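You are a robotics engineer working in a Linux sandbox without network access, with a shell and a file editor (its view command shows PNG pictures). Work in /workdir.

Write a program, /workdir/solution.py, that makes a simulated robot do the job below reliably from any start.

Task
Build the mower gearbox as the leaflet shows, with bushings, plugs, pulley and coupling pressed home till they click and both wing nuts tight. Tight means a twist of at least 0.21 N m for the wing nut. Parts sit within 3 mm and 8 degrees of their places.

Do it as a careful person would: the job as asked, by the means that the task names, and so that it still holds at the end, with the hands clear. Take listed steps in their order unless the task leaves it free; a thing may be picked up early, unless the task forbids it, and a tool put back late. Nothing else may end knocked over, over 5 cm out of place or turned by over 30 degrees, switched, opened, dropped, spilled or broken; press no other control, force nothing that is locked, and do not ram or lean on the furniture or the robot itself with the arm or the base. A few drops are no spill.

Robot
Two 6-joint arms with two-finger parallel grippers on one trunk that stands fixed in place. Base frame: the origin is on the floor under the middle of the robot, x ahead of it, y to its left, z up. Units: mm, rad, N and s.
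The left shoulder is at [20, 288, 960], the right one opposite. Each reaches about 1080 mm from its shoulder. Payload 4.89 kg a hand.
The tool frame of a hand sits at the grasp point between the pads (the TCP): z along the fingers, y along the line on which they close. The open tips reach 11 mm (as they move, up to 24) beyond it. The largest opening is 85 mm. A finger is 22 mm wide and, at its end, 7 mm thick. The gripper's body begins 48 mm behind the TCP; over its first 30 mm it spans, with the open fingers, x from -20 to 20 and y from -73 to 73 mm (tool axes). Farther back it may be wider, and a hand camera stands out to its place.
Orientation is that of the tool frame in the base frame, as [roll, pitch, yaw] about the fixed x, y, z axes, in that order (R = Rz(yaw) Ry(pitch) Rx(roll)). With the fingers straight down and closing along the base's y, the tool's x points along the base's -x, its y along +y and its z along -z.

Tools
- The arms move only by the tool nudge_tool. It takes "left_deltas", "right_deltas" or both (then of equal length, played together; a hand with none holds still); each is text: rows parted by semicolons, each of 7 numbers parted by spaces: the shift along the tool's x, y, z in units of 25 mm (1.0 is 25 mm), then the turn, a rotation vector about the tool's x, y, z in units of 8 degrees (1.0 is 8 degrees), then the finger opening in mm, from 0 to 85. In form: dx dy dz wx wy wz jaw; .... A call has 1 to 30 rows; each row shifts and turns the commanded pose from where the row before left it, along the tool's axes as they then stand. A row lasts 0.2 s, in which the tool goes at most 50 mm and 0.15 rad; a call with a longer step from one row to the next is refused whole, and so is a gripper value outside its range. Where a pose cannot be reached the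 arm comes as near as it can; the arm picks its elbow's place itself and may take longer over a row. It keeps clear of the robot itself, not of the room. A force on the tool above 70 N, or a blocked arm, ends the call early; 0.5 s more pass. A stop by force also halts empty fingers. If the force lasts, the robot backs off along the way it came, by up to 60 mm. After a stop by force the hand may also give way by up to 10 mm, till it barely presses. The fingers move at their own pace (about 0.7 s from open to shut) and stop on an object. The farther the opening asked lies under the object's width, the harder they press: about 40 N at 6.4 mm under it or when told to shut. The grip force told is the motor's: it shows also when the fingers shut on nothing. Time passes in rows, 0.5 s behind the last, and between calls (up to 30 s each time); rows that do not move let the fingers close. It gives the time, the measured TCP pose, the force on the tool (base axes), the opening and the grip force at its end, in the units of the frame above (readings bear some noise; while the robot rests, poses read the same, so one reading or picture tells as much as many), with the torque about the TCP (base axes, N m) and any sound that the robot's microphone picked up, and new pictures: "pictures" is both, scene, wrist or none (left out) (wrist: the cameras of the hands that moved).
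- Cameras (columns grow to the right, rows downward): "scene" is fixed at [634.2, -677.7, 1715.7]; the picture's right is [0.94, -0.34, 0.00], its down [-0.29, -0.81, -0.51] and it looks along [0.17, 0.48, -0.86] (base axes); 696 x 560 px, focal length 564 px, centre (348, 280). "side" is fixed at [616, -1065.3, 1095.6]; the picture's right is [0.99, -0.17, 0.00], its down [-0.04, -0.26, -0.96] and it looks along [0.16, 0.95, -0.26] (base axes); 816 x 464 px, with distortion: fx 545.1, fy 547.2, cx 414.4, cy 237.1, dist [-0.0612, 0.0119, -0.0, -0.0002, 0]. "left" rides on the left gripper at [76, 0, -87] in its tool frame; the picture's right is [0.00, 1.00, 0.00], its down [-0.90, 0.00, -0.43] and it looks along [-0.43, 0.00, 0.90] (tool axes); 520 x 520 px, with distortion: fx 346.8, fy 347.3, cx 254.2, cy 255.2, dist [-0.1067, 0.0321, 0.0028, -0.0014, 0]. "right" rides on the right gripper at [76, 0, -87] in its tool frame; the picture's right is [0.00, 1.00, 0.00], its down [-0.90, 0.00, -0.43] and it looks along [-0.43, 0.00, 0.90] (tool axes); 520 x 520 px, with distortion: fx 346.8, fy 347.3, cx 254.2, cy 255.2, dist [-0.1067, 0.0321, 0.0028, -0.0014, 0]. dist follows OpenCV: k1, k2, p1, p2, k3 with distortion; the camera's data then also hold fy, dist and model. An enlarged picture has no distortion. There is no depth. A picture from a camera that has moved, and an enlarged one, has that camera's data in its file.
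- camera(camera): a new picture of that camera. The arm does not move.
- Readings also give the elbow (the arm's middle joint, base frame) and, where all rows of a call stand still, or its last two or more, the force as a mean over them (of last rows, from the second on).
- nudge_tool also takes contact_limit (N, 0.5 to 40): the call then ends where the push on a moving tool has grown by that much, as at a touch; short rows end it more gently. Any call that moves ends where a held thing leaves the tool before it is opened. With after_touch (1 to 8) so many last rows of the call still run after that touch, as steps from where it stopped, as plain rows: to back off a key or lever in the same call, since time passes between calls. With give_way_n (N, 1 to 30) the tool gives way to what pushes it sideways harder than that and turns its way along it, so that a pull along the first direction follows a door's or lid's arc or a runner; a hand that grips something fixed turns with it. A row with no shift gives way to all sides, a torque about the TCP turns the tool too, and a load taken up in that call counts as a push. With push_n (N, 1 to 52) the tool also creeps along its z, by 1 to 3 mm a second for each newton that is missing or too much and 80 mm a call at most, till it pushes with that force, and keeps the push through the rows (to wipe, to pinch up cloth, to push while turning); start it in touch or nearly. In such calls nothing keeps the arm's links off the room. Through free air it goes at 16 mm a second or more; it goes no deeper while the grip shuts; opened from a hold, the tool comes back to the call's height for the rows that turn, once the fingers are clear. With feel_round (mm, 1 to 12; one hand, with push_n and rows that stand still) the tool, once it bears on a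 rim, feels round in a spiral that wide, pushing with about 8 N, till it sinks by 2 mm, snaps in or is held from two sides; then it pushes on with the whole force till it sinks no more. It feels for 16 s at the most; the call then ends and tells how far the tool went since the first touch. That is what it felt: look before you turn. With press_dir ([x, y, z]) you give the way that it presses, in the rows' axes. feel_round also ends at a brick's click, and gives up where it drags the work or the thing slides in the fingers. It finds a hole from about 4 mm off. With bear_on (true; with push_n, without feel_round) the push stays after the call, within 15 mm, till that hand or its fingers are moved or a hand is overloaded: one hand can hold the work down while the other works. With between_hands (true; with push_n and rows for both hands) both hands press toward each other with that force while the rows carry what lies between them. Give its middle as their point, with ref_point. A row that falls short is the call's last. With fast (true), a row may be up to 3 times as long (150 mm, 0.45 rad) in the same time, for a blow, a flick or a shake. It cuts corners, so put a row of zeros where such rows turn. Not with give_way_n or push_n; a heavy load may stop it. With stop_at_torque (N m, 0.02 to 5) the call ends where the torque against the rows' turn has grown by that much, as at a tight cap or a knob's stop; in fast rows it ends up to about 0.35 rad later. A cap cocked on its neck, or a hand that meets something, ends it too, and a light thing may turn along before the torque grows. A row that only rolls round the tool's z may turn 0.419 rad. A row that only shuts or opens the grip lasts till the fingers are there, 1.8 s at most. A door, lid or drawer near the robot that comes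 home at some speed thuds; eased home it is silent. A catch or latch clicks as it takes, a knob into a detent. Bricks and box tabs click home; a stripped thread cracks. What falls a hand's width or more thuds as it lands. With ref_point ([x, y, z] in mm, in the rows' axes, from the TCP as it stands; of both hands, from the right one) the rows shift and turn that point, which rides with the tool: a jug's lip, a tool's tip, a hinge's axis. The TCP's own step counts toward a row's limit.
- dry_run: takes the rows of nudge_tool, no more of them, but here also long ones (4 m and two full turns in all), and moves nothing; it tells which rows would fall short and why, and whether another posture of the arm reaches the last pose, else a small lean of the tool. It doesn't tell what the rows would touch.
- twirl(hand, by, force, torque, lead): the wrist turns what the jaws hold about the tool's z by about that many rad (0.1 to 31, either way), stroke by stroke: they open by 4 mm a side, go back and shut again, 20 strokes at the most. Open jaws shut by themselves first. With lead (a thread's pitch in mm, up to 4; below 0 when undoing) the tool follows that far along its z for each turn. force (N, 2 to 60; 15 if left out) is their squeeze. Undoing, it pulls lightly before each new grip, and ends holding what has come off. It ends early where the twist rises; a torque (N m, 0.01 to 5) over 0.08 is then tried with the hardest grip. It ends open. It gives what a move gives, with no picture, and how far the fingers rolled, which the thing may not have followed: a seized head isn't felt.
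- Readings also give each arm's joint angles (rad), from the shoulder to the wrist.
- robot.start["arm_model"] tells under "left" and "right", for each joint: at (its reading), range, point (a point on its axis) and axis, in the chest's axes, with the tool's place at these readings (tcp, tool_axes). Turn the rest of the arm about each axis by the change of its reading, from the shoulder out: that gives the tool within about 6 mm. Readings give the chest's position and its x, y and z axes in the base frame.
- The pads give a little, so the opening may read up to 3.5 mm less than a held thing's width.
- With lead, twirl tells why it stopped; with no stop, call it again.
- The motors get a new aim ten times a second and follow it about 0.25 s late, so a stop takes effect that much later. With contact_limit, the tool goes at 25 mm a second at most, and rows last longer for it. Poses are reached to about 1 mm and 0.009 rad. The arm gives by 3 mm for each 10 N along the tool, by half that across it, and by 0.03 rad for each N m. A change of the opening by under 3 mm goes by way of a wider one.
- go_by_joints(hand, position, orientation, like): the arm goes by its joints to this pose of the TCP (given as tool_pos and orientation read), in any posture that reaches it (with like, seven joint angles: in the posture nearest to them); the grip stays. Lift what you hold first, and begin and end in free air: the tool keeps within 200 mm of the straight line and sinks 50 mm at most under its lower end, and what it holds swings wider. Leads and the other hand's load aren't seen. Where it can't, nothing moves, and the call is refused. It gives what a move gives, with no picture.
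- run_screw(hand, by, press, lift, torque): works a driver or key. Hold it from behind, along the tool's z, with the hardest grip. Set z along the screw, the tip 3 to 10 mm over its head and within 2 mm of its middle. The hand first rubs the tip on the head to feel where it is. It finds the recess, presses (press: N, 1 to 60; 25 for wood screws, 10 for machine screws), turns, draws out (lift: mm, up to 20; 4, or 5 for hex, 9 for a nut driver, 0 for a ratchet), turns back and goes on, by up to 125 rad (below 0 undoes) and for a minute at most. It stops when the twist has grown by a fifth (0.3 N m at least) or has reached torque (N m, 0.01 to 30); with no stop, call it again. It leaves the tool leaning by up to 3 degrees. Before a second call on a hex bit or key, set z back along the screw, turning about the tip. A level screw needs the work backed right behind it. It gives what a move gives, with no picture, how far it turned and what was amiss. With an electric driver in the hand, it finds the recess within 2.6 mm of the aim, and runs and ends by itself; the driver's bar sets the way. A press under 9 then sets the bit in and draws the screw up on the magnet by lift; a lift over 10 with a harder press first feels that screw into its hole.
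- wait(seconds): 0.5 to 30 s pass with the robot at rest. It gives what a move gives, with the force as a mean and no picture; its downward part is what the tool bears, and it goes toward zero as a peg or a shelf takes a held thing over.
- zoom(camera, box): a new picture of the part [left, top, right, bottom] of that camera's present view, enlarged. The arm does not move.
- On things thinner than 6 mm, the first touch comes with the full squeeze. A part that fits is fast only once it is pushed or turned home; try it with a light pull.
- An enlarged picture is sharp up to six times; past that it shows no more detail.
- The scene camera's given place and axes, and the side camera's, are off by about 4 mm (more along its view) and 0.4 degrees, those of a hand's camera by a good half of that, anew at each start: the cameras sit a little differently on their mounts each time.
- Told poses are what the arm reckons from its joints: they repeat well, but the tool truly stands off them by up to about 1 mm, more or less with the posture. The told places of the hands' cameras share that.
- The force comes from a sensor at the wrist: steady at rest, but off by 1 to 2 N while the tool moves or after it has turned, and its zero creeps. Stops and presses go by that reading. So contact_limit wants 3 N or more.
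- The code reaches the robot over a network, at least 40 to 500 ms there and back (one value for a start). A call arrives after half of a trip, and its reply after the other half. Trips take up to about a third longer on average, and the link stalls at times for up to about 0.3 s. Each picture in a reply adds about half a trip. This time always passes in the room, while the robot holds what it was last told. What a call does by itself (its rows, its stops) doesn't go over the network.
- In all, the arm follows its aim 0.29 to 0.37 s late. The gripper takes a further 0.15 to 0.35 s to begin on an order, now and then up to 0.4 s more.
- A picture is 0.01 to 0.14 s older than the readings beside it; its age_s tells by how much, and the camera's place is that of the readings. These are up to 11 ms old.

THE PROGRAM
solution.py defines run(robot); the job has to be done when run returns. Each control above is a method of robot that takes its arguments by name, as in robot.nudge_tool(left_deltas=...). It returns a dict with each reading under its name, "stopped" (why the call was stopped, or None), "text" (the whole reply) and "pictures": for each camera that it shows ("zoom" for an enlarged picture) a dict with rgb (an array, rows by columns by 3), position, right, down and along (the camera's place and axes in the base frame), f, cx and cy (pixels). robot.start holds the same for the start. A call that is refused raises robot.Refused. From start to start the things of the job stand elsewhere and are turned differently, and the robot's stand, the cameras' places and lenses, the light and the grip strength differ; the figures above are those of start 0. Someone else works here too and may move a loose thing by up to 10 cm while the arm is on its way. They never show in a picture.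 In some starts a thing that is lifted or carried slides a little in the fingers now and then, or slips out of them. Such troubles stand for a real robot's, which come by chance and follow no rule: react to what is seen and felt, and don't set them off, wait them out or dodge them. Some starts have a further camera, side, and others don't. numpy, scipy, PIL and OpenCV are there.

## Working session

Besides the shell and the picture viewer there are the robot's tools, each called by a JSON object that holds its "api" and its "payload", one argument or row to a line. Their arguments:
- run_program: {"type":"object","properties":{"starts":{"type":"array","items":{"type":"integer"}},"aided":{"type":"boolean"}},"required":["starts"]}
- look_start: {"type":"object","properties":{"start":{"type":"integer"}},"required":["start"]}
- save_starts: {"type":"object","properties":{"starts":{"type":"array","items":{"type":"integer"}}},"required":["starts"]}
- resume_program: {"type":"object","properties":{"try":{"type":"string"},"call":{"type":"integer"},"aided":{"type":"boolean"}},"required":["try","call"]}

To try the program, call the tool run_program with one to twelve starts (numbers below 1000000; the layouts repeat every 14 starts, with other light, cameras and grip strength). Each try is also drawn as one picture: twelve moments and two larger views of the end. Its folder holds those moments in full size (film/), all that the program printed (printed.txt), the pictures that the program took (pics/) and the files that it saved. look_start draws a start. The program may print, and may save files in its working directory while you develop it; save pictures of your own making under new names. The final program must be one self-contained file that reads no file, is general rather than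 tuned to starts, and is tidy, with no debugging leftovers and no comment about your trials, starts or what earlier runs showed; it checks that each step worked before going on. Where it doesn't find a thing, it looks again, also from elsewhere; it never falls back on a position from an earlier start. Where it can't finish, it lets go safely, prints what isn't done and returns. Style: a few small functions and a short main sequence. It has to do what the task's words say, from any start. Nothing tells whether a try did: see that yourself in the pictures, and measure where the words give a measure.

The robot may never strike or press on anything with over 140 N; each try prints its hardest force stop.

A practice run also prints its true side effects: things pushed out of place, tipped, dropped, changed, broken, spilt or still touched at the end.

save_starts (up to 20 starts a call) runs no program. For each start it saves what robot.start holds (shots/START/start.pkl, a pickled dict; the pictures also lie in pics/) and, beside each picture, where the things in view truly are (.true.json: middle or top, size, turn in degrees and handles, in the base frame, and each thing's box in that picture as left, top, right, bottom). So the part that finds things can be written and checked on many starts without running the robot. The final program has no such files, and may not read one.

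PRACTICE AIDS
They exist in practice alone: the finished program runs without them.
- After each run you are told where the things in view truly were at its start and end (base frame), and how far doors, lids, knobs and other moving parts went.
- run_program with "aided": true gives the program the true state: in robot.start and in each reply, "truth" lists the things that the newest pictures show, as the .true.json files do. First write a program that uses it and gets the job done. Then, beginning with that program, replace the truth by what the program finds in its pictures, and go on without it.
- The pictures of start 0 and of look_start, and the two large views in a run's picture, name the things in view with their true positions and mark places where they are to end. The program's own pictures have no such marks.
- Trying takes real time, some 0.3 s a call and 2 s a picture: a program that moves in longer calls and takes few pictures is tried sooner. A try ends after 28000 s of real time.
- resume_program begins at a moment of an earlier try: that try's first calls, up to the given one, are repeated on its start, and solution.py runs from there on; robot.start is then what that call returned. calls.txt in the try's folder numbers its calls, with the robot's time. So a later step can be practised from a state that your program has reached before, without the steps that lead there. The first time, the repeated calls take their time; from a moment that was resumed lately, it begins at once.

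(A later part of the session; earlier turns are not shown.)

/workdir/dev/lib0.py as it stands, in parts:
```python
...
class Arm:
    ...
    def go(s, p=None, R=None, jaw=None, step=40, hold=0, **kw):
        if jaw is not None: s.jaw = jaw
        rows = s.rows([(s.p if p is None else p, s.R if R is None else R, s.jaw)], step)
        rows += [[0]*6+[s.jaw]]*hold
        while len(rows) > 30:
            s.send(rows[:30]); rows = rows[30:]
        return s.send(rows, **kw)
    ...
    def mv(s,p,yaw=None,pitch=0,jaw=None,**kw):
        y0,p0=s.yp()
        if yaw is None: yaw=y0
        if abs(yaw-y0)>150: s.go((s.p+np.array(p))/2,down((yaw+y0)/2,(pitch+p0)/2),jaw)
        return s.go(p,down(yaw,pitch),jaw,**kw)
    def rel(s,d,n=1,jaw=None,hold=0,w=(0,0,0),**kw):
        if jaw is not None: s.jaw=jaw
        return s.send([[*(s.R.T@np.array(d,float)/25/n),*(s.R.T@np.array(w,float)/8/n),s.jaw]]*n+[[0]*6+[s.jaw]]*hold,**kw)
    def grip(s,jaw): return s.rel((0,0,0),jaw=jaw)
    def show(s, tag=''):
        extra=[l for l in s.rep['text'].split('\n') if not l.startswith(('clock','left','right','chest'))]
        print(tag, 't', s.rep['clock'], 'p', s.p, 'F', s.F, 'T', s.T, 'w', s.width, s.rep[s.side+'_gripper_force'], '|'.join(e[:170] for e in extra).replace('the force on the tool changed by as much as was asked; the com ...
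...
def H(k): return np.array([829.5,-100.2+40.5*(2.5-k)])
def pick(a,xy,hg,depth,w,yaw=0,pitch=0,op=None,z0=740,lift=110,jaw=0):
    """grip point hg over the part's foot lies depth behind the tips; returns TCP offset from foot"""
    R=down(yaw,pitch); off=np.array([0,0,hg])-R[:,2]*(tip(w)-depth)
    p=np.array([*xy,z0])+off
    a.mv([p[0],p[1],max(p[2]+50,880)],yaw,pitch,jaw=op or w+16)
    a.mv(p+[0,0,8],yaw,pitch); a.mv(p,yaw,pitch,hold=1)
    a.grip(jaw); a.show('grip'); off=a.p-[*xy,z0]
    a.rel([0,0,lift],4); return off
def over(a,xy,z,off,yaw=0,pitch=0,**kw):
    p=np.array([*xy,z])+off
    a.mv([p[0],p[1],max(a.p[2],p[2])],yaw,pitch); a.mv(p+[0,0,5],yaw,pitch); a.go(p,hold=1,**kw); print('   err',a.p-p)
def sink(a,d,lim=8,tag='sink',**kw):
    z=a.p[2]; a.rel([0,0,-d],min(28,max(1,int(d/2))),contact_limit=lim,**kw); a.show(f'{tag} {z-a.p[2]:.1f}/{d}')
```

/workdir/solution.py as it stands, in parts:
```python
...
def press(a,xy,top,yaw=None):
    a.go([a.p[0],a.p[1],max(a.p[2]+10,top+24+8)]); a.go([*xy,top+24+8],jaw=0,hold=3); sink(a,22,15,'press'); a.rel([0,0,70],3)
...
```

```bash
cd /workdir; ls; ls runs; cat runs/012_start0/printed.txt | cut -c1-220 | head -120
```

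```text
dev
pics
runs
shots
solution.py
start0
002_start1
003_start0
004_start0
005_start0
006_start0
007_start0
008_start0
009_start0
010_start0
011_start0
011_start14
012_start0
grip t 9.4 p [714.4 -61.1 774.6] F [ 0.2 -0.1  0.5] T [0.03 0.01 0.  ] w 23.6 39.5 
   err [-0.6   0.25 -0.1 ]
sink 13.4/14 t 16.7 p [828.6 -39.3 798.1] F [-0.3 -0.3  0.8] T [-0.03 -0.02 -0.02] w 23.6 40.1 
press 11.1/22 t 24.2 p [829.2 -39.6 800.8] F [0.1 0.1 1.8] T [-0.02  0.    0.01] w 0.0 29.8 heard: snap|stopped in row 11 (right hand): 
grip t 31.8 p [ 682.  -218.   774.6] F [-0.1 -0.7  0.3] T [ 0.05 -0.01  0.01] w 22.8 39.7 
   err [-46.5  -47.05  24.7 ]
sink 14.3/14 t 41.0 p [ 781.6 -128.   822. ] F [-0.1 -0.3  0.5] T [0.03 0.04 0.  ] w 22.8 39.9 stops so far: 3, the hardest at 104 N
press 20.1/22 t 48.0 p [ 779.3 -117.5  811.9] F [-4.2 -2.5  6. ] T [ 0.14 -0.13  0.07] w 0.0 32.1 stops so far: 4, the hardest at 104 N
grip t 55.3 p [ 802.9 -283.3  774.7] F [-1.   0.1  0.5] T [-0.03 -0.17  0.02] w 0.0 32.4 stops so far: 4, the hardest at 104 N
   err [ 0.2   0.15 -0.4 ]
sink 13.4/14 t 63.0 p [ 829.2 -120.8  797.9] F [0.8 0.8 0.4] T [-0.12  0.11  0.  ] w 0.0 33.1 stops so far: 4, the hardest at 104 N
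press 13.9/22 t 70.4 p [ 829.1 -120.   797.9] F [ 0.  -0.2  1.3] T [0.04 0.03 0.02] w 0.0 32.0 stops so far: 4, the hardest at 104 N|stopped in row 11 (right hand): 
grip t 77.7 p [719.4   7.4 775. ] F [0.6 0.4 1.1] T [-0.02  0.08  0.01] w 23.2 39.8 stops so far: 4, the hardest at 104 N
   err [-34.4   59.95  15.3 ]
sink 0.0/14 t 86.4 p [ 795.4 -100.6  827.3] F [-2.2  2.6  1.5] T [-0.46 -0.44  0.06] w 6.0 40.6 stops so far: 7, the hardest at 109 N|stopped in row 4 (right hand): 
press 13.3/22 t 93.9 p [ 829.7 -160.4  798.3] F [-0.1  0.2  1.7] T [-0.01 -0.03 -0.01] w 0.0 32.1 stops so far: 7, the hardest at 109 N|stopped in row 11 (right hand): 
grip t 101.0 p [958.7 -26.5 822.7] F [0.5 0.  1.6] T [-0.07  0.14  0.01] w 10.0 39.9 stops so far: 7, the hardest at 109 N
   err [-0.2  -0.05  0.  ]
sink 22.1/23 t 109.7 p [824.  -41.5 840.6] F [-0.5 -0.3  0. ] T [0.03 0.18 0.03] w 10.0 40.2 stops so far: 7, the hardest at 109 N
grip t 119.6 p [ 914.3 -430.8  817.6] F [3.  1.  0.7] T [-0.12  0.39 -0.02] w 10.0 39.8 stops so far: 7, the hardest at 109 N
   err [-0.1  -0.05  0.2 ]
sink 23.5/23 t 129.3 p [829.8 -79.5 828.3] F [-0.1  0.4 -0.7] T [-0.09 -0.02  0.01] w 10.0 39.4 stops so far: 7, the hardest at 109 N
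grip t 139.1 p [ 914.8 -474.4  817.8] F [ 0.   0.2 -0.1] T [-0.02  0.02  0.  ] w 10.0 39.7 stops so far: 7, the hardest at 109 N
   err [-0.4  -0.25 -0.2 ]
sink 23.1/23 t 148.8 p [ 829.5 -120.3  828.5] F [-0.5  0.8 -0.1] T [-0.11 -0.07  0.  ] w 10.0 39.5 stops so far: 7, the hardest at 109 N
grip t 157.5 p [638.5 -19.5 765.7] F [ 0.1  0.6 -0.2] T [-0.08  0.03  0.01] w 17.6 40.3 stops so far: 7, the hardest at 109 N
   err [ 0.   -0.05  0.3 ]
spacer 46.1/47 t 168.6 p [ 829.9 -121.   804.9] F [-0.4 -0.2  0.2] T [ 0.02 -0.05  0.  ] w 17.6 39.9 stops so far: 7, the hardest at 109 N
grip t 178.9 p [ 778.3 -400.2  774.6] F [-0.2  0.2  0.9] T [-0.01  0.01 -0.02] w 33.6 39.4 stops so far: 7, the hardest at 109 N
   err [-0.2   0.55  0.5 ]
gear1 47.8/49 t 190.8 p [829.6 -79.4 812.3] F [ 0.5  0.3 -0.4] T [-0.06  0.02  0.  ] w 33.6 39.7 stops so far: 7, the hardest at 109 N
grip t 202.4 p [ 799.5 -529.9  774.1] F [0.2 0.1 0.4] T [-0.06  0.02  0.02] w 33.6 39.8 stops so far: 7, the hardest at 109 N
   err [ 0.3   0.65 -0.3 ]
gear2 31.0/38 t 213.7 p [ 830.4 -120.4  827.8] F [-0.2 -0.8  0.8] T [ 0.06 -0.02  0.01] w 33.6 39.7 stops so far: 7, the hardest at 109 N|stopped in row 19 (right hand): 
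gear2 again 0.0/6.699999999999932 t 216.0 p [ 830.3 -120.6  827.8] F [ 0.1 -0.4  1. ] T [ 0.03 -0.01  0.  ] w 33.6 40.1 stops so far: 7, the hardest at 109 N|stopped in row 3 (right hand): 
gear2 again 6.9/6.600000000000023 t 218.3 p [ 830.6 -120.5  820.8] F [ 0.6 -0.1 -0.3] T [0.05 0.1  0.02] w 33.6 40.1 stops so far: 7, the hardest at 109 N
grip t 228.6 p [ 735.4 -462.4  765.4] F [ 0.1 -0.1  0. ] T [ 0.07 -0.01  0.05] w 18.0 39.9 stops so far: 7, the hardest at 109 N
   err [-0.2  -0.15 -0.3 ]
spacer 27.1/27 t 238.6 p [830.1 -80.8 823. ] F [-0.2  0.5  0.2] T [-0.07 -0.02  0.  ] w 18.0 39.5 stops so far: 7, the hardest at 109 N
grip t 248.5 p [ 954.6 -369.7  825.7] F [-2.6 -2.7 -1. ] T [ 0.14 -0.41  0.07] w 10.0 40.1 stops so far: 7, the hardest at 109 N
   err [ 0.5  -0.05  0.4 ]
out 37.1/58 t 259.7 p [ 828.5 -160.6  864. ] F [-0.1 -0.9 -0.8] T [0.12 0.02 0.04] w 10.0 39.9 stops so far: 7, the hardest at 109 N|stopped in row 23 (right hand): 
out again 0.2/22.399999999999977 t 262.1 p [ 828.4 -160.8  863.9] F [ 0.1 -0.6 -0.9] T [0.07 0.04 0.01] w 10.0 39.8 stops so far: 7, the hardest at 109 N|stopped in row 4 (right hand): 
out again 0.2/22.299999999999955 t 264.5 p [ 828.3 -160.8  863.8] F [ 0.3  0.2 -1.2] T [-0.01  0.03 -0.03] w 10.0 39.8 stops so far: 7, the hardest at 109 N|stopped in row 4 (right hand): 
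out again 0.0/22.0 t 266.8 p [ 827.8 -160.5  863.7] F [-0.2 -0.2  0.2] T [ 0.    0.01 -0.02] w 10.0 39.9 stops so far: 7, the hardest at 109 N|stopped in row 4 (right hand): 
out again 0.2/22.09999999999991 t 269.3 p [ 828.1 -160.5  863.6] F [ 0.2 -0.6 -0.4] T [ 0.07  0.02 -0.01] w 10.0 39.9 stops so far: 7, the hardest at 109 N|stopped in row 4 (right hand): 
out again 0.0/21.799999999999955 t 271.6 p [ 828.1 -161.   863.5] F [ 0.  -0.3 -0.3] T [ 0.05 -0.01  0.01] w 10.0 39.9 stops so far: 7, the hardest at 109 N|stopped in row 4 (right hand): 
grip t 284.8 p [935.  240.2 774.9] F [1.5 0.3 0.5] T [-0.03  0.21  0.01] w 11.6 40.3 stops so far: 7, the hardest at 109 N
   err [-0.1 -0.1 -0.4]
gasket 11.9/12 t 292.9 p [830.7  -3.8 853.6] F [ 0.2 -0.2  0.1] T [0.04 0.02 0.  ] w 11.6 39.4 stops so far: 7, the hardest at 109 N
gasket 34.3/40 t 297.5 p [830.3  -4.  819.3] F [-0.9 -0.3  1. ] T [-0.08 -0.06 -0.05] w 11.2 39.6 stops so far: 7, the hardest at 109 N|stopped in row 20 (left hand): 
grip t 308.1 p [713.2 214.3 795.4] F [ 1.7  3.  -1. ] T [-0.48  0.59 -0.17] w 62.4 39.6 stops so far: 7, the hardest at 109 N
   err [ 0.2  0.2 -0.3]
cover 29.6/30 t 318.4 p [828.2 -98.9 870.5] F [ 1.6 -1.1 -3.5] T [-0.07 -0.05  0.05] w 62.0 39.4 stops so far: 7, the hardest at 109 N
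cover 4.5/36 t 320.2 p [829.5 -98.5 866. ] F [ 2.2 -2.  -3.8] T [ 0.   -0.17  0.01] w 62.0 39.2 stops so far: 7, the hardest at 109 N|stopped in row 6 (left hand): 
```

```bash
cd /workdir; cat dev/lib0.py; cat dev/e9.py
```

```text
import numpy as np, cv2, pickle, time
from scipy.spatial.transform import Rotation as Rot
np.set_printoptions(precision=2, suppress=True, linewidth=200)

def down(yaw=0.0, pitch=0.0):
    """fingers down; yaw about base z in degrees; pitch>0 swings the fingers toward the way the camera looks"""
    R0 = np.diag([-1.0, 1.0, -1.0])
    return Rot.from_euler('z', yaw, degrees=True).as_matrix() @ Rot.from_euler('y', -pitch, degrees=True).as_matrix() @ R0

class Arm:
    def __init__(s, robot, side):
        s.r, s.side = robot, side
        s.take(robot.start); s.jaw = s.width if s.width<84 else 85
    def take(s, rep):
        s.rep = rep
        s.p = np.array(rep[s.side+'_tool_pos'], float)
        s.R = Rot.from_euler('xyz', rep[s.side+'_orientation']).as_matrix()
        s.F = np.array(rep[s.side+'_contact_force']); s.T=np.array(rep[s.side+'_torque'])
        s.width = rep[s.side+'_grip_width']
        return rep
    def rows(s, way, step=40, turn=0.14):
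        p, R, out = s.p, s.R, []
        for q, Q, jaw in way:
            q = np.array(q, float); w = Rot.from_matrix(R.T @ Q).as_rotvec()
            n = max(1, int(np.ceil(max(np.linalg.norm(q-p)/step, np.linalg.norm(w)/turn))))
            for i in range(n):
                Ri = R @ Rot.from_rotvec(w*i/n).as_matrix()
                out.append([*(Ri.T @ (q-p)/n/25), *(np.degrees(w)/n/8), jaw])
            p, R = q, Q
        return out
    def send(s, rows, **kw):
        txt = '; '.join(' '.join(f'{v:.5f}' for v in r) for r in rows)
        return s.take(s.r.nudge_tool(**{s.side+'_deltas': txt}, **kw))
    def go(s, p=None, R=None, jaw=None, step=40, hold=0, **kw):
        if jaw is not None: s.jaw = jaw
        rows = s.rows([(s.p if p is None else p, s.R if R is None else R, s.jaw)], step)
        rows += [[0]*6+[s.jaw]]*hold
        while len(rows) > 30:
            s.send(rows[:30]); rows = rows[30:]
        return s.send(rows, **kw)
    def yp(s):
        y=s.R[:,1]; yaw=np.degrees(np.arctan2(-y[0],y[1])); z=s.R[:,2]
        return yaw, np.degrees(np.arcsin(z[0]*np.cos(np.radians(yaw))+z[1]*np.sin(np.radians(yaw))))
    def mv(s,p,yaw=None,pitch=0,jaw=None,**kw):
        y0,p0=s.yp()
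        if yaw is None: yaw=y0
        if abs(yaw-y0)>150: s.go((s.p+np.array(p))/2,down((yaw+y0)/2,(pitch+p0)/2),jaw)
        return s.go(p,down(yaw,pitch),jaw,**kw)
    def rel(s,d,n=1,jaw=None,hold=0,w=(0,0,0),**kw):
        if jaw is not None: s.jaw=jaw
        return s.send([[*(s.R.T@np.array(d,float)/25/n),*(s.R.T@np.array(w,float)/8/n),s.jaw]]*n+[[0]*6+[s.jaw]]*hold,**kw)
    def grip(s,jaw): return s.rel((0,0,0),jaw=jaw)
    def show(s, tag=''):
        extra=[l for l in s.rep['text'].split('\n') if not l.startswith(('clock','left','right','chest'))]
        print(tag, 't', s.rep['clock'], 'p', s.p, 'F', s.F, 'T', s.T, 'w', s.width, s.rep[s.side+'_gripper_force'], '|'.join(e[:170] for e in extra).replace('the force on the tool changed by as much as was asked; the commanded pose now lies on the row','').replace("'s line, as far along as the tool got",''))
    def show0(s, tag=''):
        print(tag, s.side, 't', s.rep['clock'], 'p', s.p, 'rpy', s.rep[s.side+'_orientation'], 'F', s.F, 'T', s.T, 'w', s.width, 'gf', s.rep[s.side+'_gripper_force'], 'stop', s.rep['stopped'])

def cam_axes(P): return np.array([P['right'], P['down'], P['along']], float)
def project(P, X):
    c = (np.atleast_2d(X) - P['position']) @ cam_axes(P).T
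    x, y = c[:,0]/c[:,2], c[:,1]/c[:,2]
    if 'dist' in P:
        k1,k2,p1,p2,k3 = P['dist']; r2=x*x+y*y; g=1+k1*r2+k2*r2*r2+k3*r2**3
        x,y = x*g+2*p1*x*y+p2*(r2+2*x*x), y*g+p1*(r2+2*y*y)+2*p2*x*y
    return np.stack([P['f']*x+P['cx'], P.get('fy',P['f'])*y+P['cy']],1)
def hand_cam(a):
    P=dict(a.r.start['pictures'][a.side]); 
    R0=Rot.from_euler('xyz',a.r.start[a.side+'_orientation']).as_matrix(); p0=np.array(a.r.start[a.side+'_tool_pos'])
    D=a.R@R0.T
    P['position']=a.p+D@(P['position']-p0)
    for k in ('right','down','along'): P[k]=D@P[k]
    return P
def zoom_at(robot, name, P, X, size):
    u=project(P,X)[0]; d=(np.array(X)-P['position'])@P['along']
    h=max(P['f']*size/d/2, P['rgb'].shape[1]/12 if name in('left','right') else 40)
    H,W=P['rgb'].shape[:2]
    u=np.clip(u,[h,h],[W-h,H-h])
    return robot.zoom(camera=name, box=[int(u[0]-h),int(u[1]-h),int(u[0]+h),int(u[1]+h)])['pictures']['zoom']
def back(P,u,z):
    u=np.atleast_2d(np.array(u,float))
    if 'dist' in P:
        K=np.array([[P['f'],0,P['cx']],[0,P['fy'],P['cy']],[0,0,1]])
        n=cv2.undistortPoints(u[:,None],K,np.array(P['dist'],float))[:,0]
    else: n=(u-[P['cx'],P['cy']])/P['f']
    d=np.c_[n,np.ones(len(n))]@cam_axes(P)
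    return P['position']+d*((z-P['position'][2])/d[:,2])[:,None]
def ortho(P,c,z,half,res,yaw=0):
    hx,hy=(half,half) if np.isscalar(half) else half
    gx=np.arange(-hx,hx+1e-6,res); gy=np.arange(-hy,hy+1e-6,res)
    X,Y=np.meshgrid(gx,-gy); cs,sn=np.cos(np.radians(yaw)),np.sin(np.radians(yaw))
    pts=np.stack([c[0]+cs*X-sn*Y,c[1]+sn*X+cs*Y,np.full(X.shape,z)],-1).reshape(-1,3)
    u=project(P,pts).reshape(*X.shape,2).astype(np.float32)
    return cv2.remap(P['rgb'],u[...,0],u[...,1],cv2.INTER_LINEAR)
def tip(w): return np.interp(w,[0,25,40,55,70,85],[24,23.9,22.5,20,16.3,10.9])
def H(k): return np.array([829.5,-100.2+40.5*(2.5-k)])
def pick(a,xy,hg,depth,w,yaw=0,pitch=0,op=None,z0=740,lift=110,jaw=0):
    """grip point hg over the part's foot lies depth behind the tips; returns TCP offset from foot"""
    R=down(yaw,pitch); off=np.array([0,0,hg])-R[:,2]*(tip(w)-depth)
    p=np.array([*xy,z0])+off
    a.mv([p[0],p[1],max(p[2]+50,880)],yaw,pitch,jaw=op or w+16)
    a.mv(p+[0,0,8],yaw,pitch); a.mv(p,yaw,pitch,hold=1)
    a.grip(jaw); a.show('grip'); off=a.p-[*xy,z0]
    a.rel([0,0,lift],4); return off
def over(a,xy,z,off,yaw=0,pitch=0,**kw):
    p=np.array([*xy,z])+off
    a.mv([p[0],p[1],max(a.p[2],p[2])],yaw,pitch); a.mv(p+[0,0,5],yaw,pitch); a.go(p,hold=1,**kw); print('   err',a.p-p)
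def sink(a,d,lim=8,tag='sink',**kw):
    z=a.p[2]; a.rel([0,0,-d],min(28,max(1,int(d/2))),contact_limit=lim,**kw); a.show(f'{tag} {z-a.p[2]:.1f}/{d}')
def press(a,xy,top,yaw=None):
    a.go([a.p[0],a.p[1],max(a.p[2]+10,top+24+8)]); a.go([*xy,top+24+8],jaw=0,hold=3); sink(a,22,15,'press'); a.rel([0,0,70],3)
def run(robot):
    a = Arm(robot,'right'); b=Arm(robot,'left')
    b.mv([450,450,1100],0,0)
    for k,xy in ((1,(715.1,-61)),(2,(682.1,-217.9)),(3,(803.1,-282.9)),(4,(719.1,7.1))):
        off=pick(a,xy,19,8,24,lift=60)
        over(a,H(k),777,off); sink(a,14); a.grip(32); press(a,H(k),780)
    off=pick(a,(964.1,-24.9),70,10,10,15,24,op=30)
    over(a,H(1),780,off,15,24); sink(a,23); a.grip(25); a.rel([0,0,70],3)
    for k,xy in ((2,(914.3,-431)),(3,(914.3,-475))):
        off=pick(a,xy,58,10,10,90,0,op=30,z0=746)
        over(a,H(k),780,off,90,0); sink(a,23); a.grip(25); a.rel([0,0,70],3)
    off=pick(a,(638.3,-19),6,4,18,90); over(a,H(3),825,off,90); sink(a,47,tag='spacer'); a.grip(26); a.rel([0,0,90],3)
    off=pick(a,(778.1,-400.7),16,4.5,33,97); over(a,H(2),825,off,90,pictures='wrist'); sink(a,49,tag='gear1'); a.grip(42); a.rel([0,0,90],3,pictures='wrist')
    # gear1 small teeth at 15+30k: s_a=.5 -> mesh needs s_b=0: yaw=9 mod 18; put it wrong on purpose (yaw 0 mod 18)
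    off=pick(a,(799.1,-529.9),16,4.5,33,99); over(a,H(3),825,off,93); sink(a,38,tag='gear2')
    if a.rep['stopped']:
        for k in range(5):
            a.rel([0,0,0],1,w=(0,0,-3)); sink(a,a.p[2]-off[2]-787,6,tag='gear2 again')
            if a.p[2]-off[2]<790: break
    a.grip(42); a.rel([0,0,90],3,pictures='wrist')
    off=pick(a,(735.1,-461.9),6,4,18,90); over(a,H(2),825,off,90); sink(a,27,tag='spacer'); a.grip(26); a.rel([0,0,90],3)
    off=pick(a,(957.1,-370),72,10,10,0,12,op=30,lift=130); over(a,H(4),815,off,0,12); sink(a,58,tag='out')
    if a.rep['stopped']:
        for k in range(5):
            if a.p[2]-off[2]<759: break
            a.rel([0,0,0],1,w=(0,0,-3)); sink(a,a.p[2]-off[2]-756,6,tag='out again')
    a.grip(25); a.rel([0,0,70],3,pictures='wrist')
    a.mv([600,-350,1000],0,0)
    off=pick(b,(934.5,240.6),0.7,3,9.7,-10,0,op=22,z0=754,lift=110); over(b,(829.8,-3),845,off,0,pictures='both'); sink(b,12,4,'gasket',pictures='wrist'); sink(b,40,4,'gasket'); b.grip(15); b.rel([0,0,110],4,pictures='both')
    off=pick(b,(714.4,212.5),43,5,62,-64.3,8,op=76,lift=130); over(b,(829.8,-100),845,off,0,8,pictures='both'); sink(b,30,8,'cover'); sink(b,36,8,'cover'); b.grip(72); b.rel([0,0,70],4,pictures='both')
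    b.mv([500,400,1050],0,0)
    a.mv([800,-100,920],0,0,pictures='wrist')
```

View /workdir/runs/012_start0/film.png

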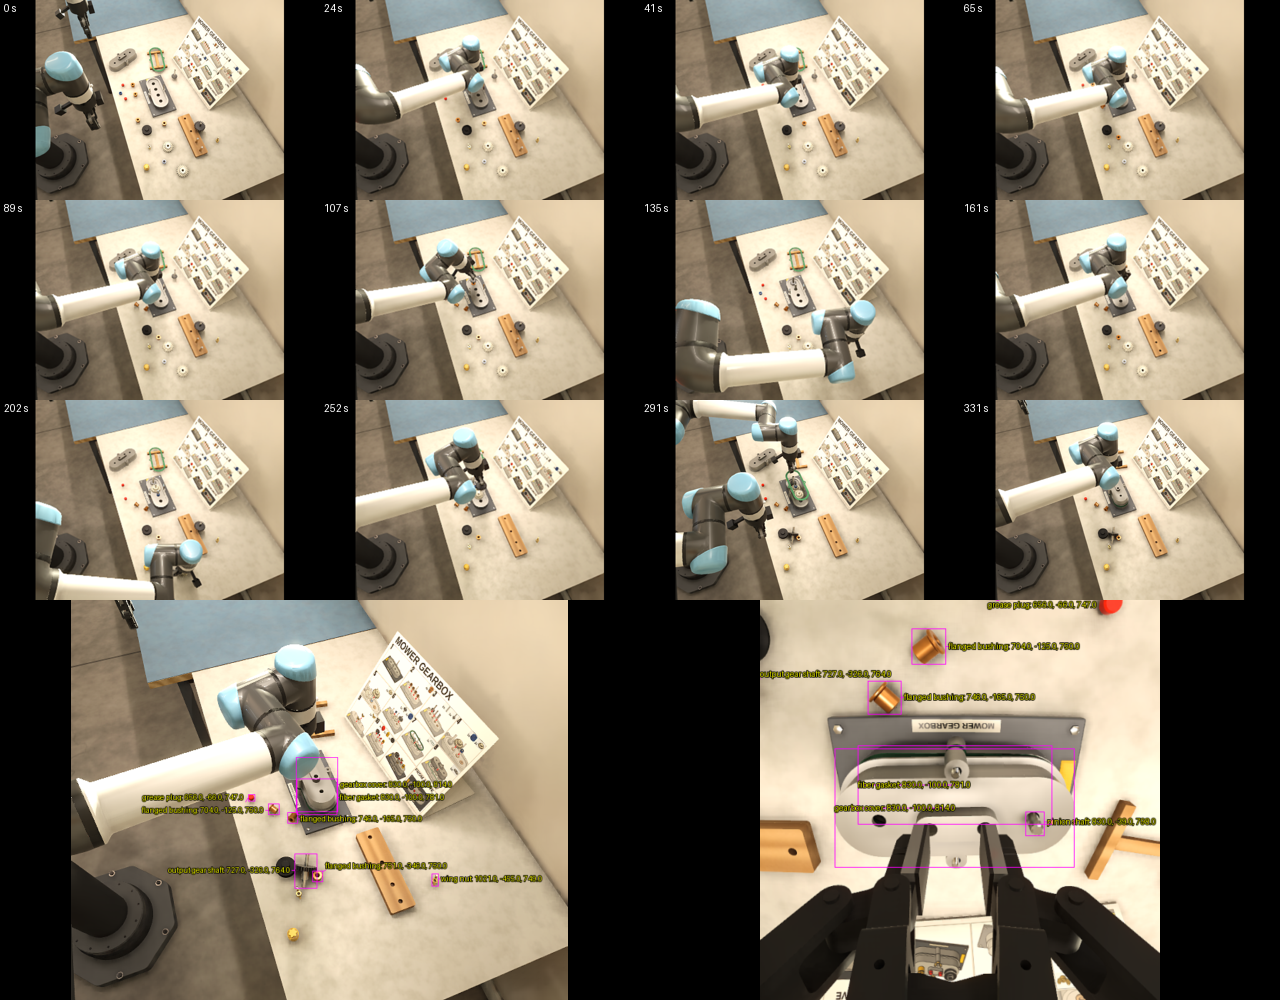

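```bash
cd /workdir; ls shots/0 shots/0/*; python3 -c "
import json,glob
for f in glob.glob('shots/0/**/*scene*.true.json',recursive=True):
    d=json.load(open(f)); 
    for t in (d if isinstance(d,list) else d.get('things',d)): print(t)
"
```

```text
shots/0/start.pkl

shots/0:
pics
start.pkl

shots/0/pics:
000_left.json
000_left.png
000_left.true.json
000_right.json
000_right.png
000_right.true.json
000_scene.json
000_scene.png
000_scene.true.json
000_side.json
000_side.png
000_side.true.json
{'name': 'pinion shaft', 'centre': [965.0, -25.0, 782.0], 'size': [35.0, 35.0, 83.0], 'yaw': -145.0, 'tilt': 0, 'foot_top_z': [740.0, 823.0], 'box': [381, 194, 397, 222]}
{'name': 'output gear shaft', 'centre': [958.0, -370.0, 782.0], 'size': [54.0, 54.0, 83.0], 'yaw': 139.0, 'tilt': 0, 'foot_top_z': [740.0, 823.0], 'box': [444, 338, 476, 369]}
{'name': 'axle pin', 'centre': [915.0, -431.0, 779.0], 'size': [10.0, 10.0, 66.0], 'yaw': -90.0, 'tilt': 0, 'foot_top_z': [746.0, 812.0], 'box': [447, 385, 458, 401]}
{'name': 'double gear', 'centre': [779.0, -401.0, 750.0], 'size': [54.0, 54.0, 21.0], 'yaw': 22.0, 'tilt': 0, 'foot_top_z': [740.0, 761.0], 'box': [355, 395, 387, 427]}
{'name': 'spacer ring', 'centre': [639.0, -19.0, 745.0], 'size': [18.0, 18.0, 11.0], 'yaw': -112.0, 'tilt': 0, 'foot_top_z': [740.0, 751.0], 'box': [233, 256, 243, 266]}
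{'name': 'axle pin', 'centre': [915.0, -475.0, 779.0], 'size': [10.0, 10.0, 66.0], 'yaw': -90.0, 'tilt': 0, 'foot_top_z': [746.0, 812.0], 'box': [458, 409, 470, 425]}
{'name': 'double gear', 'centre': [800.0, -530.0, 750.0], 'size': [54.0, 54.0, 21.0], 'yaw': 114.0, 'tilt': 0, 'foot_top_z': [740.0, 761.0], 'box': [395, 461, 429, 497]}
{'name': 'spacer ring', 'centre': [736.0, -462.0, 745.0], 'size': [18.0, 18.0, 11.0], 'yaw': -97.0, 'tilt': 0, 'foot_top_z': [740.0, 751.0], 'box': [355, 447, 366, 459]}
{'name': 'fiber gasket', 'centre': [918.0, 145.0, 755.0], 'size': [204.0, 98.0, 2.0], 'yaw': -100.0, 'tilt': 0, 'foot_top_z': [754.0, 755.0], 'box': [318, 132, 364, 201]}
{'name': 'gearbox cover', 'centre': [715.0, 213.0, 764.0], 'size': [204.0, 98.0, 48.0], 'yaw': -154.0, 'tilt': 0, 'foot_top_z': [740.0, 788.0], 'box': [206, 135, 284, 201]}
{'name': 'flanged bushing', 'centre': [716.0, -61.0, 750.0], 'size': [24.0, 24.0, 21.0], 'yaw': 95.0, 'tilt': 0, 'foot_top_z': [740.0, 761.0], 'box': [274, 258, 286, 272]}
{'name': 'flanged bushing', 'centre': [683.0, -218.0, 750.0], 'size': [24.0, 24.0, 21.0], 'yaw': -75.0, 'tilt': 0, 'foot_top_z': [740.0, 761.0], 'box': [280, 329, 293, 344]}
{'name': 'flanged bushing', 'centre': [804.0, -283.0, 750.0], 'size': [24.0, 24.0, 21.0], 'yaw': -81.0, 'tilt': 0, 'foot_top_z': [740.0, 761.0], 'box': [354, 339, 367, 353]}
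{'name': 'flanged bushing', 'centre': [720.0, 7.0, 750.0], 'size': [24.0, 24.0, 21.0], 'yaw': 40.0, 'tilt': 0, 'foot_top_z': [740.0, 761.0], 'box': [266, 231, 278, 245]}
{'name': 'wing nut', 'centre': [1021.0, -455.0, 749.0], 'size': [32.0, 14.0, 19.0], 'yaw': 49.0, 'tilt': 0, 'foot_top_z': [740.0, 759.0], 'box': [505, 383, 514, 400]}
{'name': 'grease plug', 'centre': [656.0, -66.0, 747.0], 'size': [16.0, 16.0, 15.0], 'yaw': -103.0, 'tilt': 0, 'foot_top_z': [740.0, 755.0], 'box': [248, 272, 257, 281]}
```

```bash
cd /workdir; cat runs/009_start0/printed.txt | cut -c1-200 | head -40; echo; cat runs/010_start0/printed.txt | cut -c1-200 | head -40; tail -20 runs/012_start0/calls.txt | cut -c1-200
```

```text
grip t 73.2 p [ 682.5 -218.3  778. ] F [-0.4 -0.3  1.2] T [ 0.03 -0.09  0.01] w 23.2 39.6 
   err [-0.1  -0.55 -0.4 ]
sink 16.2/17 t 81.6 p [830.6 -80.1 798.4] F [-0.9  0.3  0.1] T [ 0.01 -0.04  0.01] w 23.2 40.2 
press 9.5/20 t 88.2 p [829.7 -80.3 800.9] F [-0.6 -0.1  1.5] T [ 0.   -0.01 -0.02] w 0.0 29.8 heard: snap|stopped in row 10 (right hand): 
grip t 95.6 p [ 803.6 -282.5  778.4] F [-0.2  0.8  0.5] T [-0.14 -0.03  0.  ] w 23.6 39.3 
   err [ 0.2  -0.05 -0.3 ]
sink 3.1/17 t 103.1 p [ 830.3 -118.3  812. ] F [-0.4 -0.1  0.9] T [-0.03 -0.02  0.01] w 23.6 39.8 stopped in row 6 (right hand): 
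feel t 108.8 p [ 828.8 -121.   800.7] F [ 1.9  0.5 -1.4] T [0.03 0.01 0.  ] w 23.2 40.2 the right tool went since the first touch: [-1.2, -2.8, -11.2]|stopped in row 3 (right hand): it sank and bears 
press 12.9/20 t 116.9 p [ 829.1 -120.1  801. ] F [-4.1 -1.6 12.9] T [0.   0.1  0.02] w 0.0 29.5 heard: snap
grip t 124.2 p [718.9   6.6 777.6] F [-0.2 -0.3 -0.3] T [ 0.02 -0.06  0.01] w 23.6 40.1 
   err [-0.5   0.05 -0.4 ]
sink 16.5/17 t 132.8 p [ 831.3 -161.4  797.7] F [-0.6  0.   0.4] T [ 0.01 -0.06  0.  ] w 0.0 32.6 
press 11.9/20 t 140.0 p [ 829.8 -160.6  797.8] F [0.1 0.3 0.6] T [-0.03 -0.01  0.  ] w 0.0 32.1 stopped in row 10 (right hand): 
grip t 147.1 p [957.9 -27.  822.6] F [0.4 0.8 0.5] T [-0.13  0.09 -0.03] w 10.0 39.6 
   err [-0.2   0.65 -0.1 ]
sink 23.1/25 t 155.9 p [823.2 -41.4 839.4] F [-0.6  0.6  1.9] T [-0.08 -0.06 -0.05] w 10.0 39.6 
grip t 165.9 p [ 914.  -431.6  818.9] F [3.3 1.7 0.7] T [-0.16  0.42 -0.05] w 10.0 40.3 
   err [ 0.2  -0.45  0.1 ]
sink 24.2/28 t 176.3 p [829.8 -80.4 828.8] F [-0.7 -0.2  7.1] T [-0.06  0.08 -0.01] w 10.0 39.7 
grip t 186.6 p [ 914.5 -474.7  817.8] F [ 0.3 -0.1 -0.4] T [0.   0.03 0.01] w 10.0 40.2 
   err [ 0.   -0.15 -0.3 ]
sink 24.0/28 t 197.0 p [ 830.  -120.4  827.5] F [-1.6 -0.9  6.4] T [ 0.03  0.11 -0.02] w 10.0 39.9 

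start t 136.8 p [ 694.9 -143.3  768.7] F [-0.2  0.5 -0.1] T [-0.08 -0.02  0.02] w 0.0 32.0 
lift t 138.3 p [ 694.7 -143.6  878.5] F [-0.1  0.   0.2] T [ 0.01 -0.01  0.01] w 0.0 32.1 
carry t 140.1 p [ 831.4 -161.1  877.4] F [ 0.2  0.2 -0.2] T [-0.03  0.03 -0.03] w 0.0 32.7 
down t 141.4 p [ 832.9 -160.8  819.9] F [-0.4  0.3  0.3] T [-0.06 -0.04 -0.01] w 0.0 32.7 
167 289.6 s nudge_tool
168 290.8 s nudge_tool
169 292.9 s nudge_tool
170 297.5 s nudge_tool
171 299.4 s nudge_tool
172 301.0 s nudge_tool
173 303.7 s nudge_tool
174 304.9 s nudge_tool
175 306.1 s nudge_tool
176 308.1 s nudge_tool
177 309.7 s nudge_tool
178 312.3 s nudge_tool
179 313.3 s nudge_tool
180 314.5 s nudge_tool
181 318.4 s nudge_tool
182 320.2 s nudge_tool
183 321.8 s nudge_tool
184 323.6 s nudge_tool
185 327.8 s nudge_tool
186 330.5 s nudge_tool
```

```bash
cd /workdir; cat > dev/e10.py <<'EOF'
SAFE=900
def truth(a,name,xy,z0=740):
    for cam in ('scene',):
        t=a.r.camera(camera=cam).get('truth')
    if isinstance(t,dict): t=sum(t.values(),[])
    c=[q for q in t if q['name']==name and q['foot_top_z'][0]<756 and abs(q['foot_top_z'][0]-z0)<3]
    if not c: print('no',name); return np.array(xy),0
    q=min(c,key=lambda q:np.hypot(*(np.array(q['centre'][:2])-xy)))
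    if np.hypot(*(np.array(q['centre'][:2])-xy))>3 or q['tilt']: print('MOVED',q)
    return np.array(q['centre'][:2])+[-0.9,0.1],q['yaw']
def fetch(a,name,xy,hg,depth,w,yaw,pitch,tgt,z,yaw2=None,z0=740,op=None,rel=False):
    for n in range(4):
        p,y=truth(a,name,xy,z0) if (name and n) else (xy,0)
        off=pick(a,p,hg,depth,w,yaw,pitch,op=op,z0=z0,lift=1)
        a.go([a.p[0],a.p[1],850+off[2]])
        if a.width>w-3:
            over(a,tgt,z,off,yaw if yaw2 is None else yaw2,pitch)
            if a.width>w-3: return off
        print('LOST',name); a.mv([600,-400 if a.side=='right' else 400,1000],0,0)
def up(a): a.go([a.p[0],a.p[1],890])
def run(robot):
    a = Arm(robot,'right'); b=Arm(robot,'left')
    b.mv([450,450,1100],0,0)
    for k,xy in ((1,(715.1,-61)),(2,(682.1,-217.9)),(3,(803.1,-282.9)),(4,(719.1,7.1))):
        off=fetch(a,'flanged bushing',xy,19,8,24,0,0,H(k),777); sink(a,14)
        if a.rep['stopped']: a.rel([0,0,0],3,push_n=10,feel_round=3); a.show('feel')
        a.grip(32); press(a,H(k),780); up(a)
    off=fetch(a,'pinion shaft',(964.1,-24.9),70,10,10,15,24,H(1),780,op=30); sink(a,23); a.grip(25); up(a)
    for k,xy in ((2,(914.3,-431)),(3,(914.3,-475))):
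        off=fetch(a,'axle pin',xy,58,10,10,90,0,H(k),780,op=30,z0=746); sink(a,23); a.grip(25); up(a)
    off=fetch(a,'spacer ring',(638.3,-19),6,4,18,90,0,H(3),825); sink(a,47,tag='spacer'); a.grip(26); up(a)
    off=fetch(a,'double gear',(778.1,-400.7),16,4.5,33,97,0,H(2),825,90); sink(a,49,tag='gear1'); a.grip(42); a.rel([0,0,90],3,pictures='wrist')
    off=fetch(a,'double gear',(799.1,-529.9),16,4.5,33,99,0,H(3),825,93); sink(a,38,tag='gear2')
    if a.rep['stopped']:
        for k in range(7):
            a.rel([0,0,0],1,w=(0,0,-3)); sink(a,a.p[2]-off[2]-787,6,tag='gear2 again')
            if a.p[2]-off[2]<790: break
    a.grip(42); a.rel([0,0,90],3,pictures='wrist')
    off=fetch(a,'spacer ring',(735.1,-461.9),6,4,18,90,0,H(2),825); sink(a,27,tag='spacer'); a.grip(26); up(a)
    off=fetch(a,'output gear shaft',(957.1,-370),72,10,10,0,12,H(4),815,op=30); sink(a,58,tag='out')
    if a.rep['stopped']:
        for k in range(7):
            if a.p[2]-off[2]<759: break
            a.rel([0,0,0],1,w=(0,0,-3)); sink(a,a.p[2]-off[2]-756,6,tag='out again')
    a.grip(25); a.rel([0,0,70],3,pictures='wrist')
    a.mv([800,-100,920],0,0,pictures='wrist')
    a.mv([600,-350,1000],0,0)
EOF
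cat dev/lib0.py dev/e10.py > solution.py
```

```text
(no output)
```

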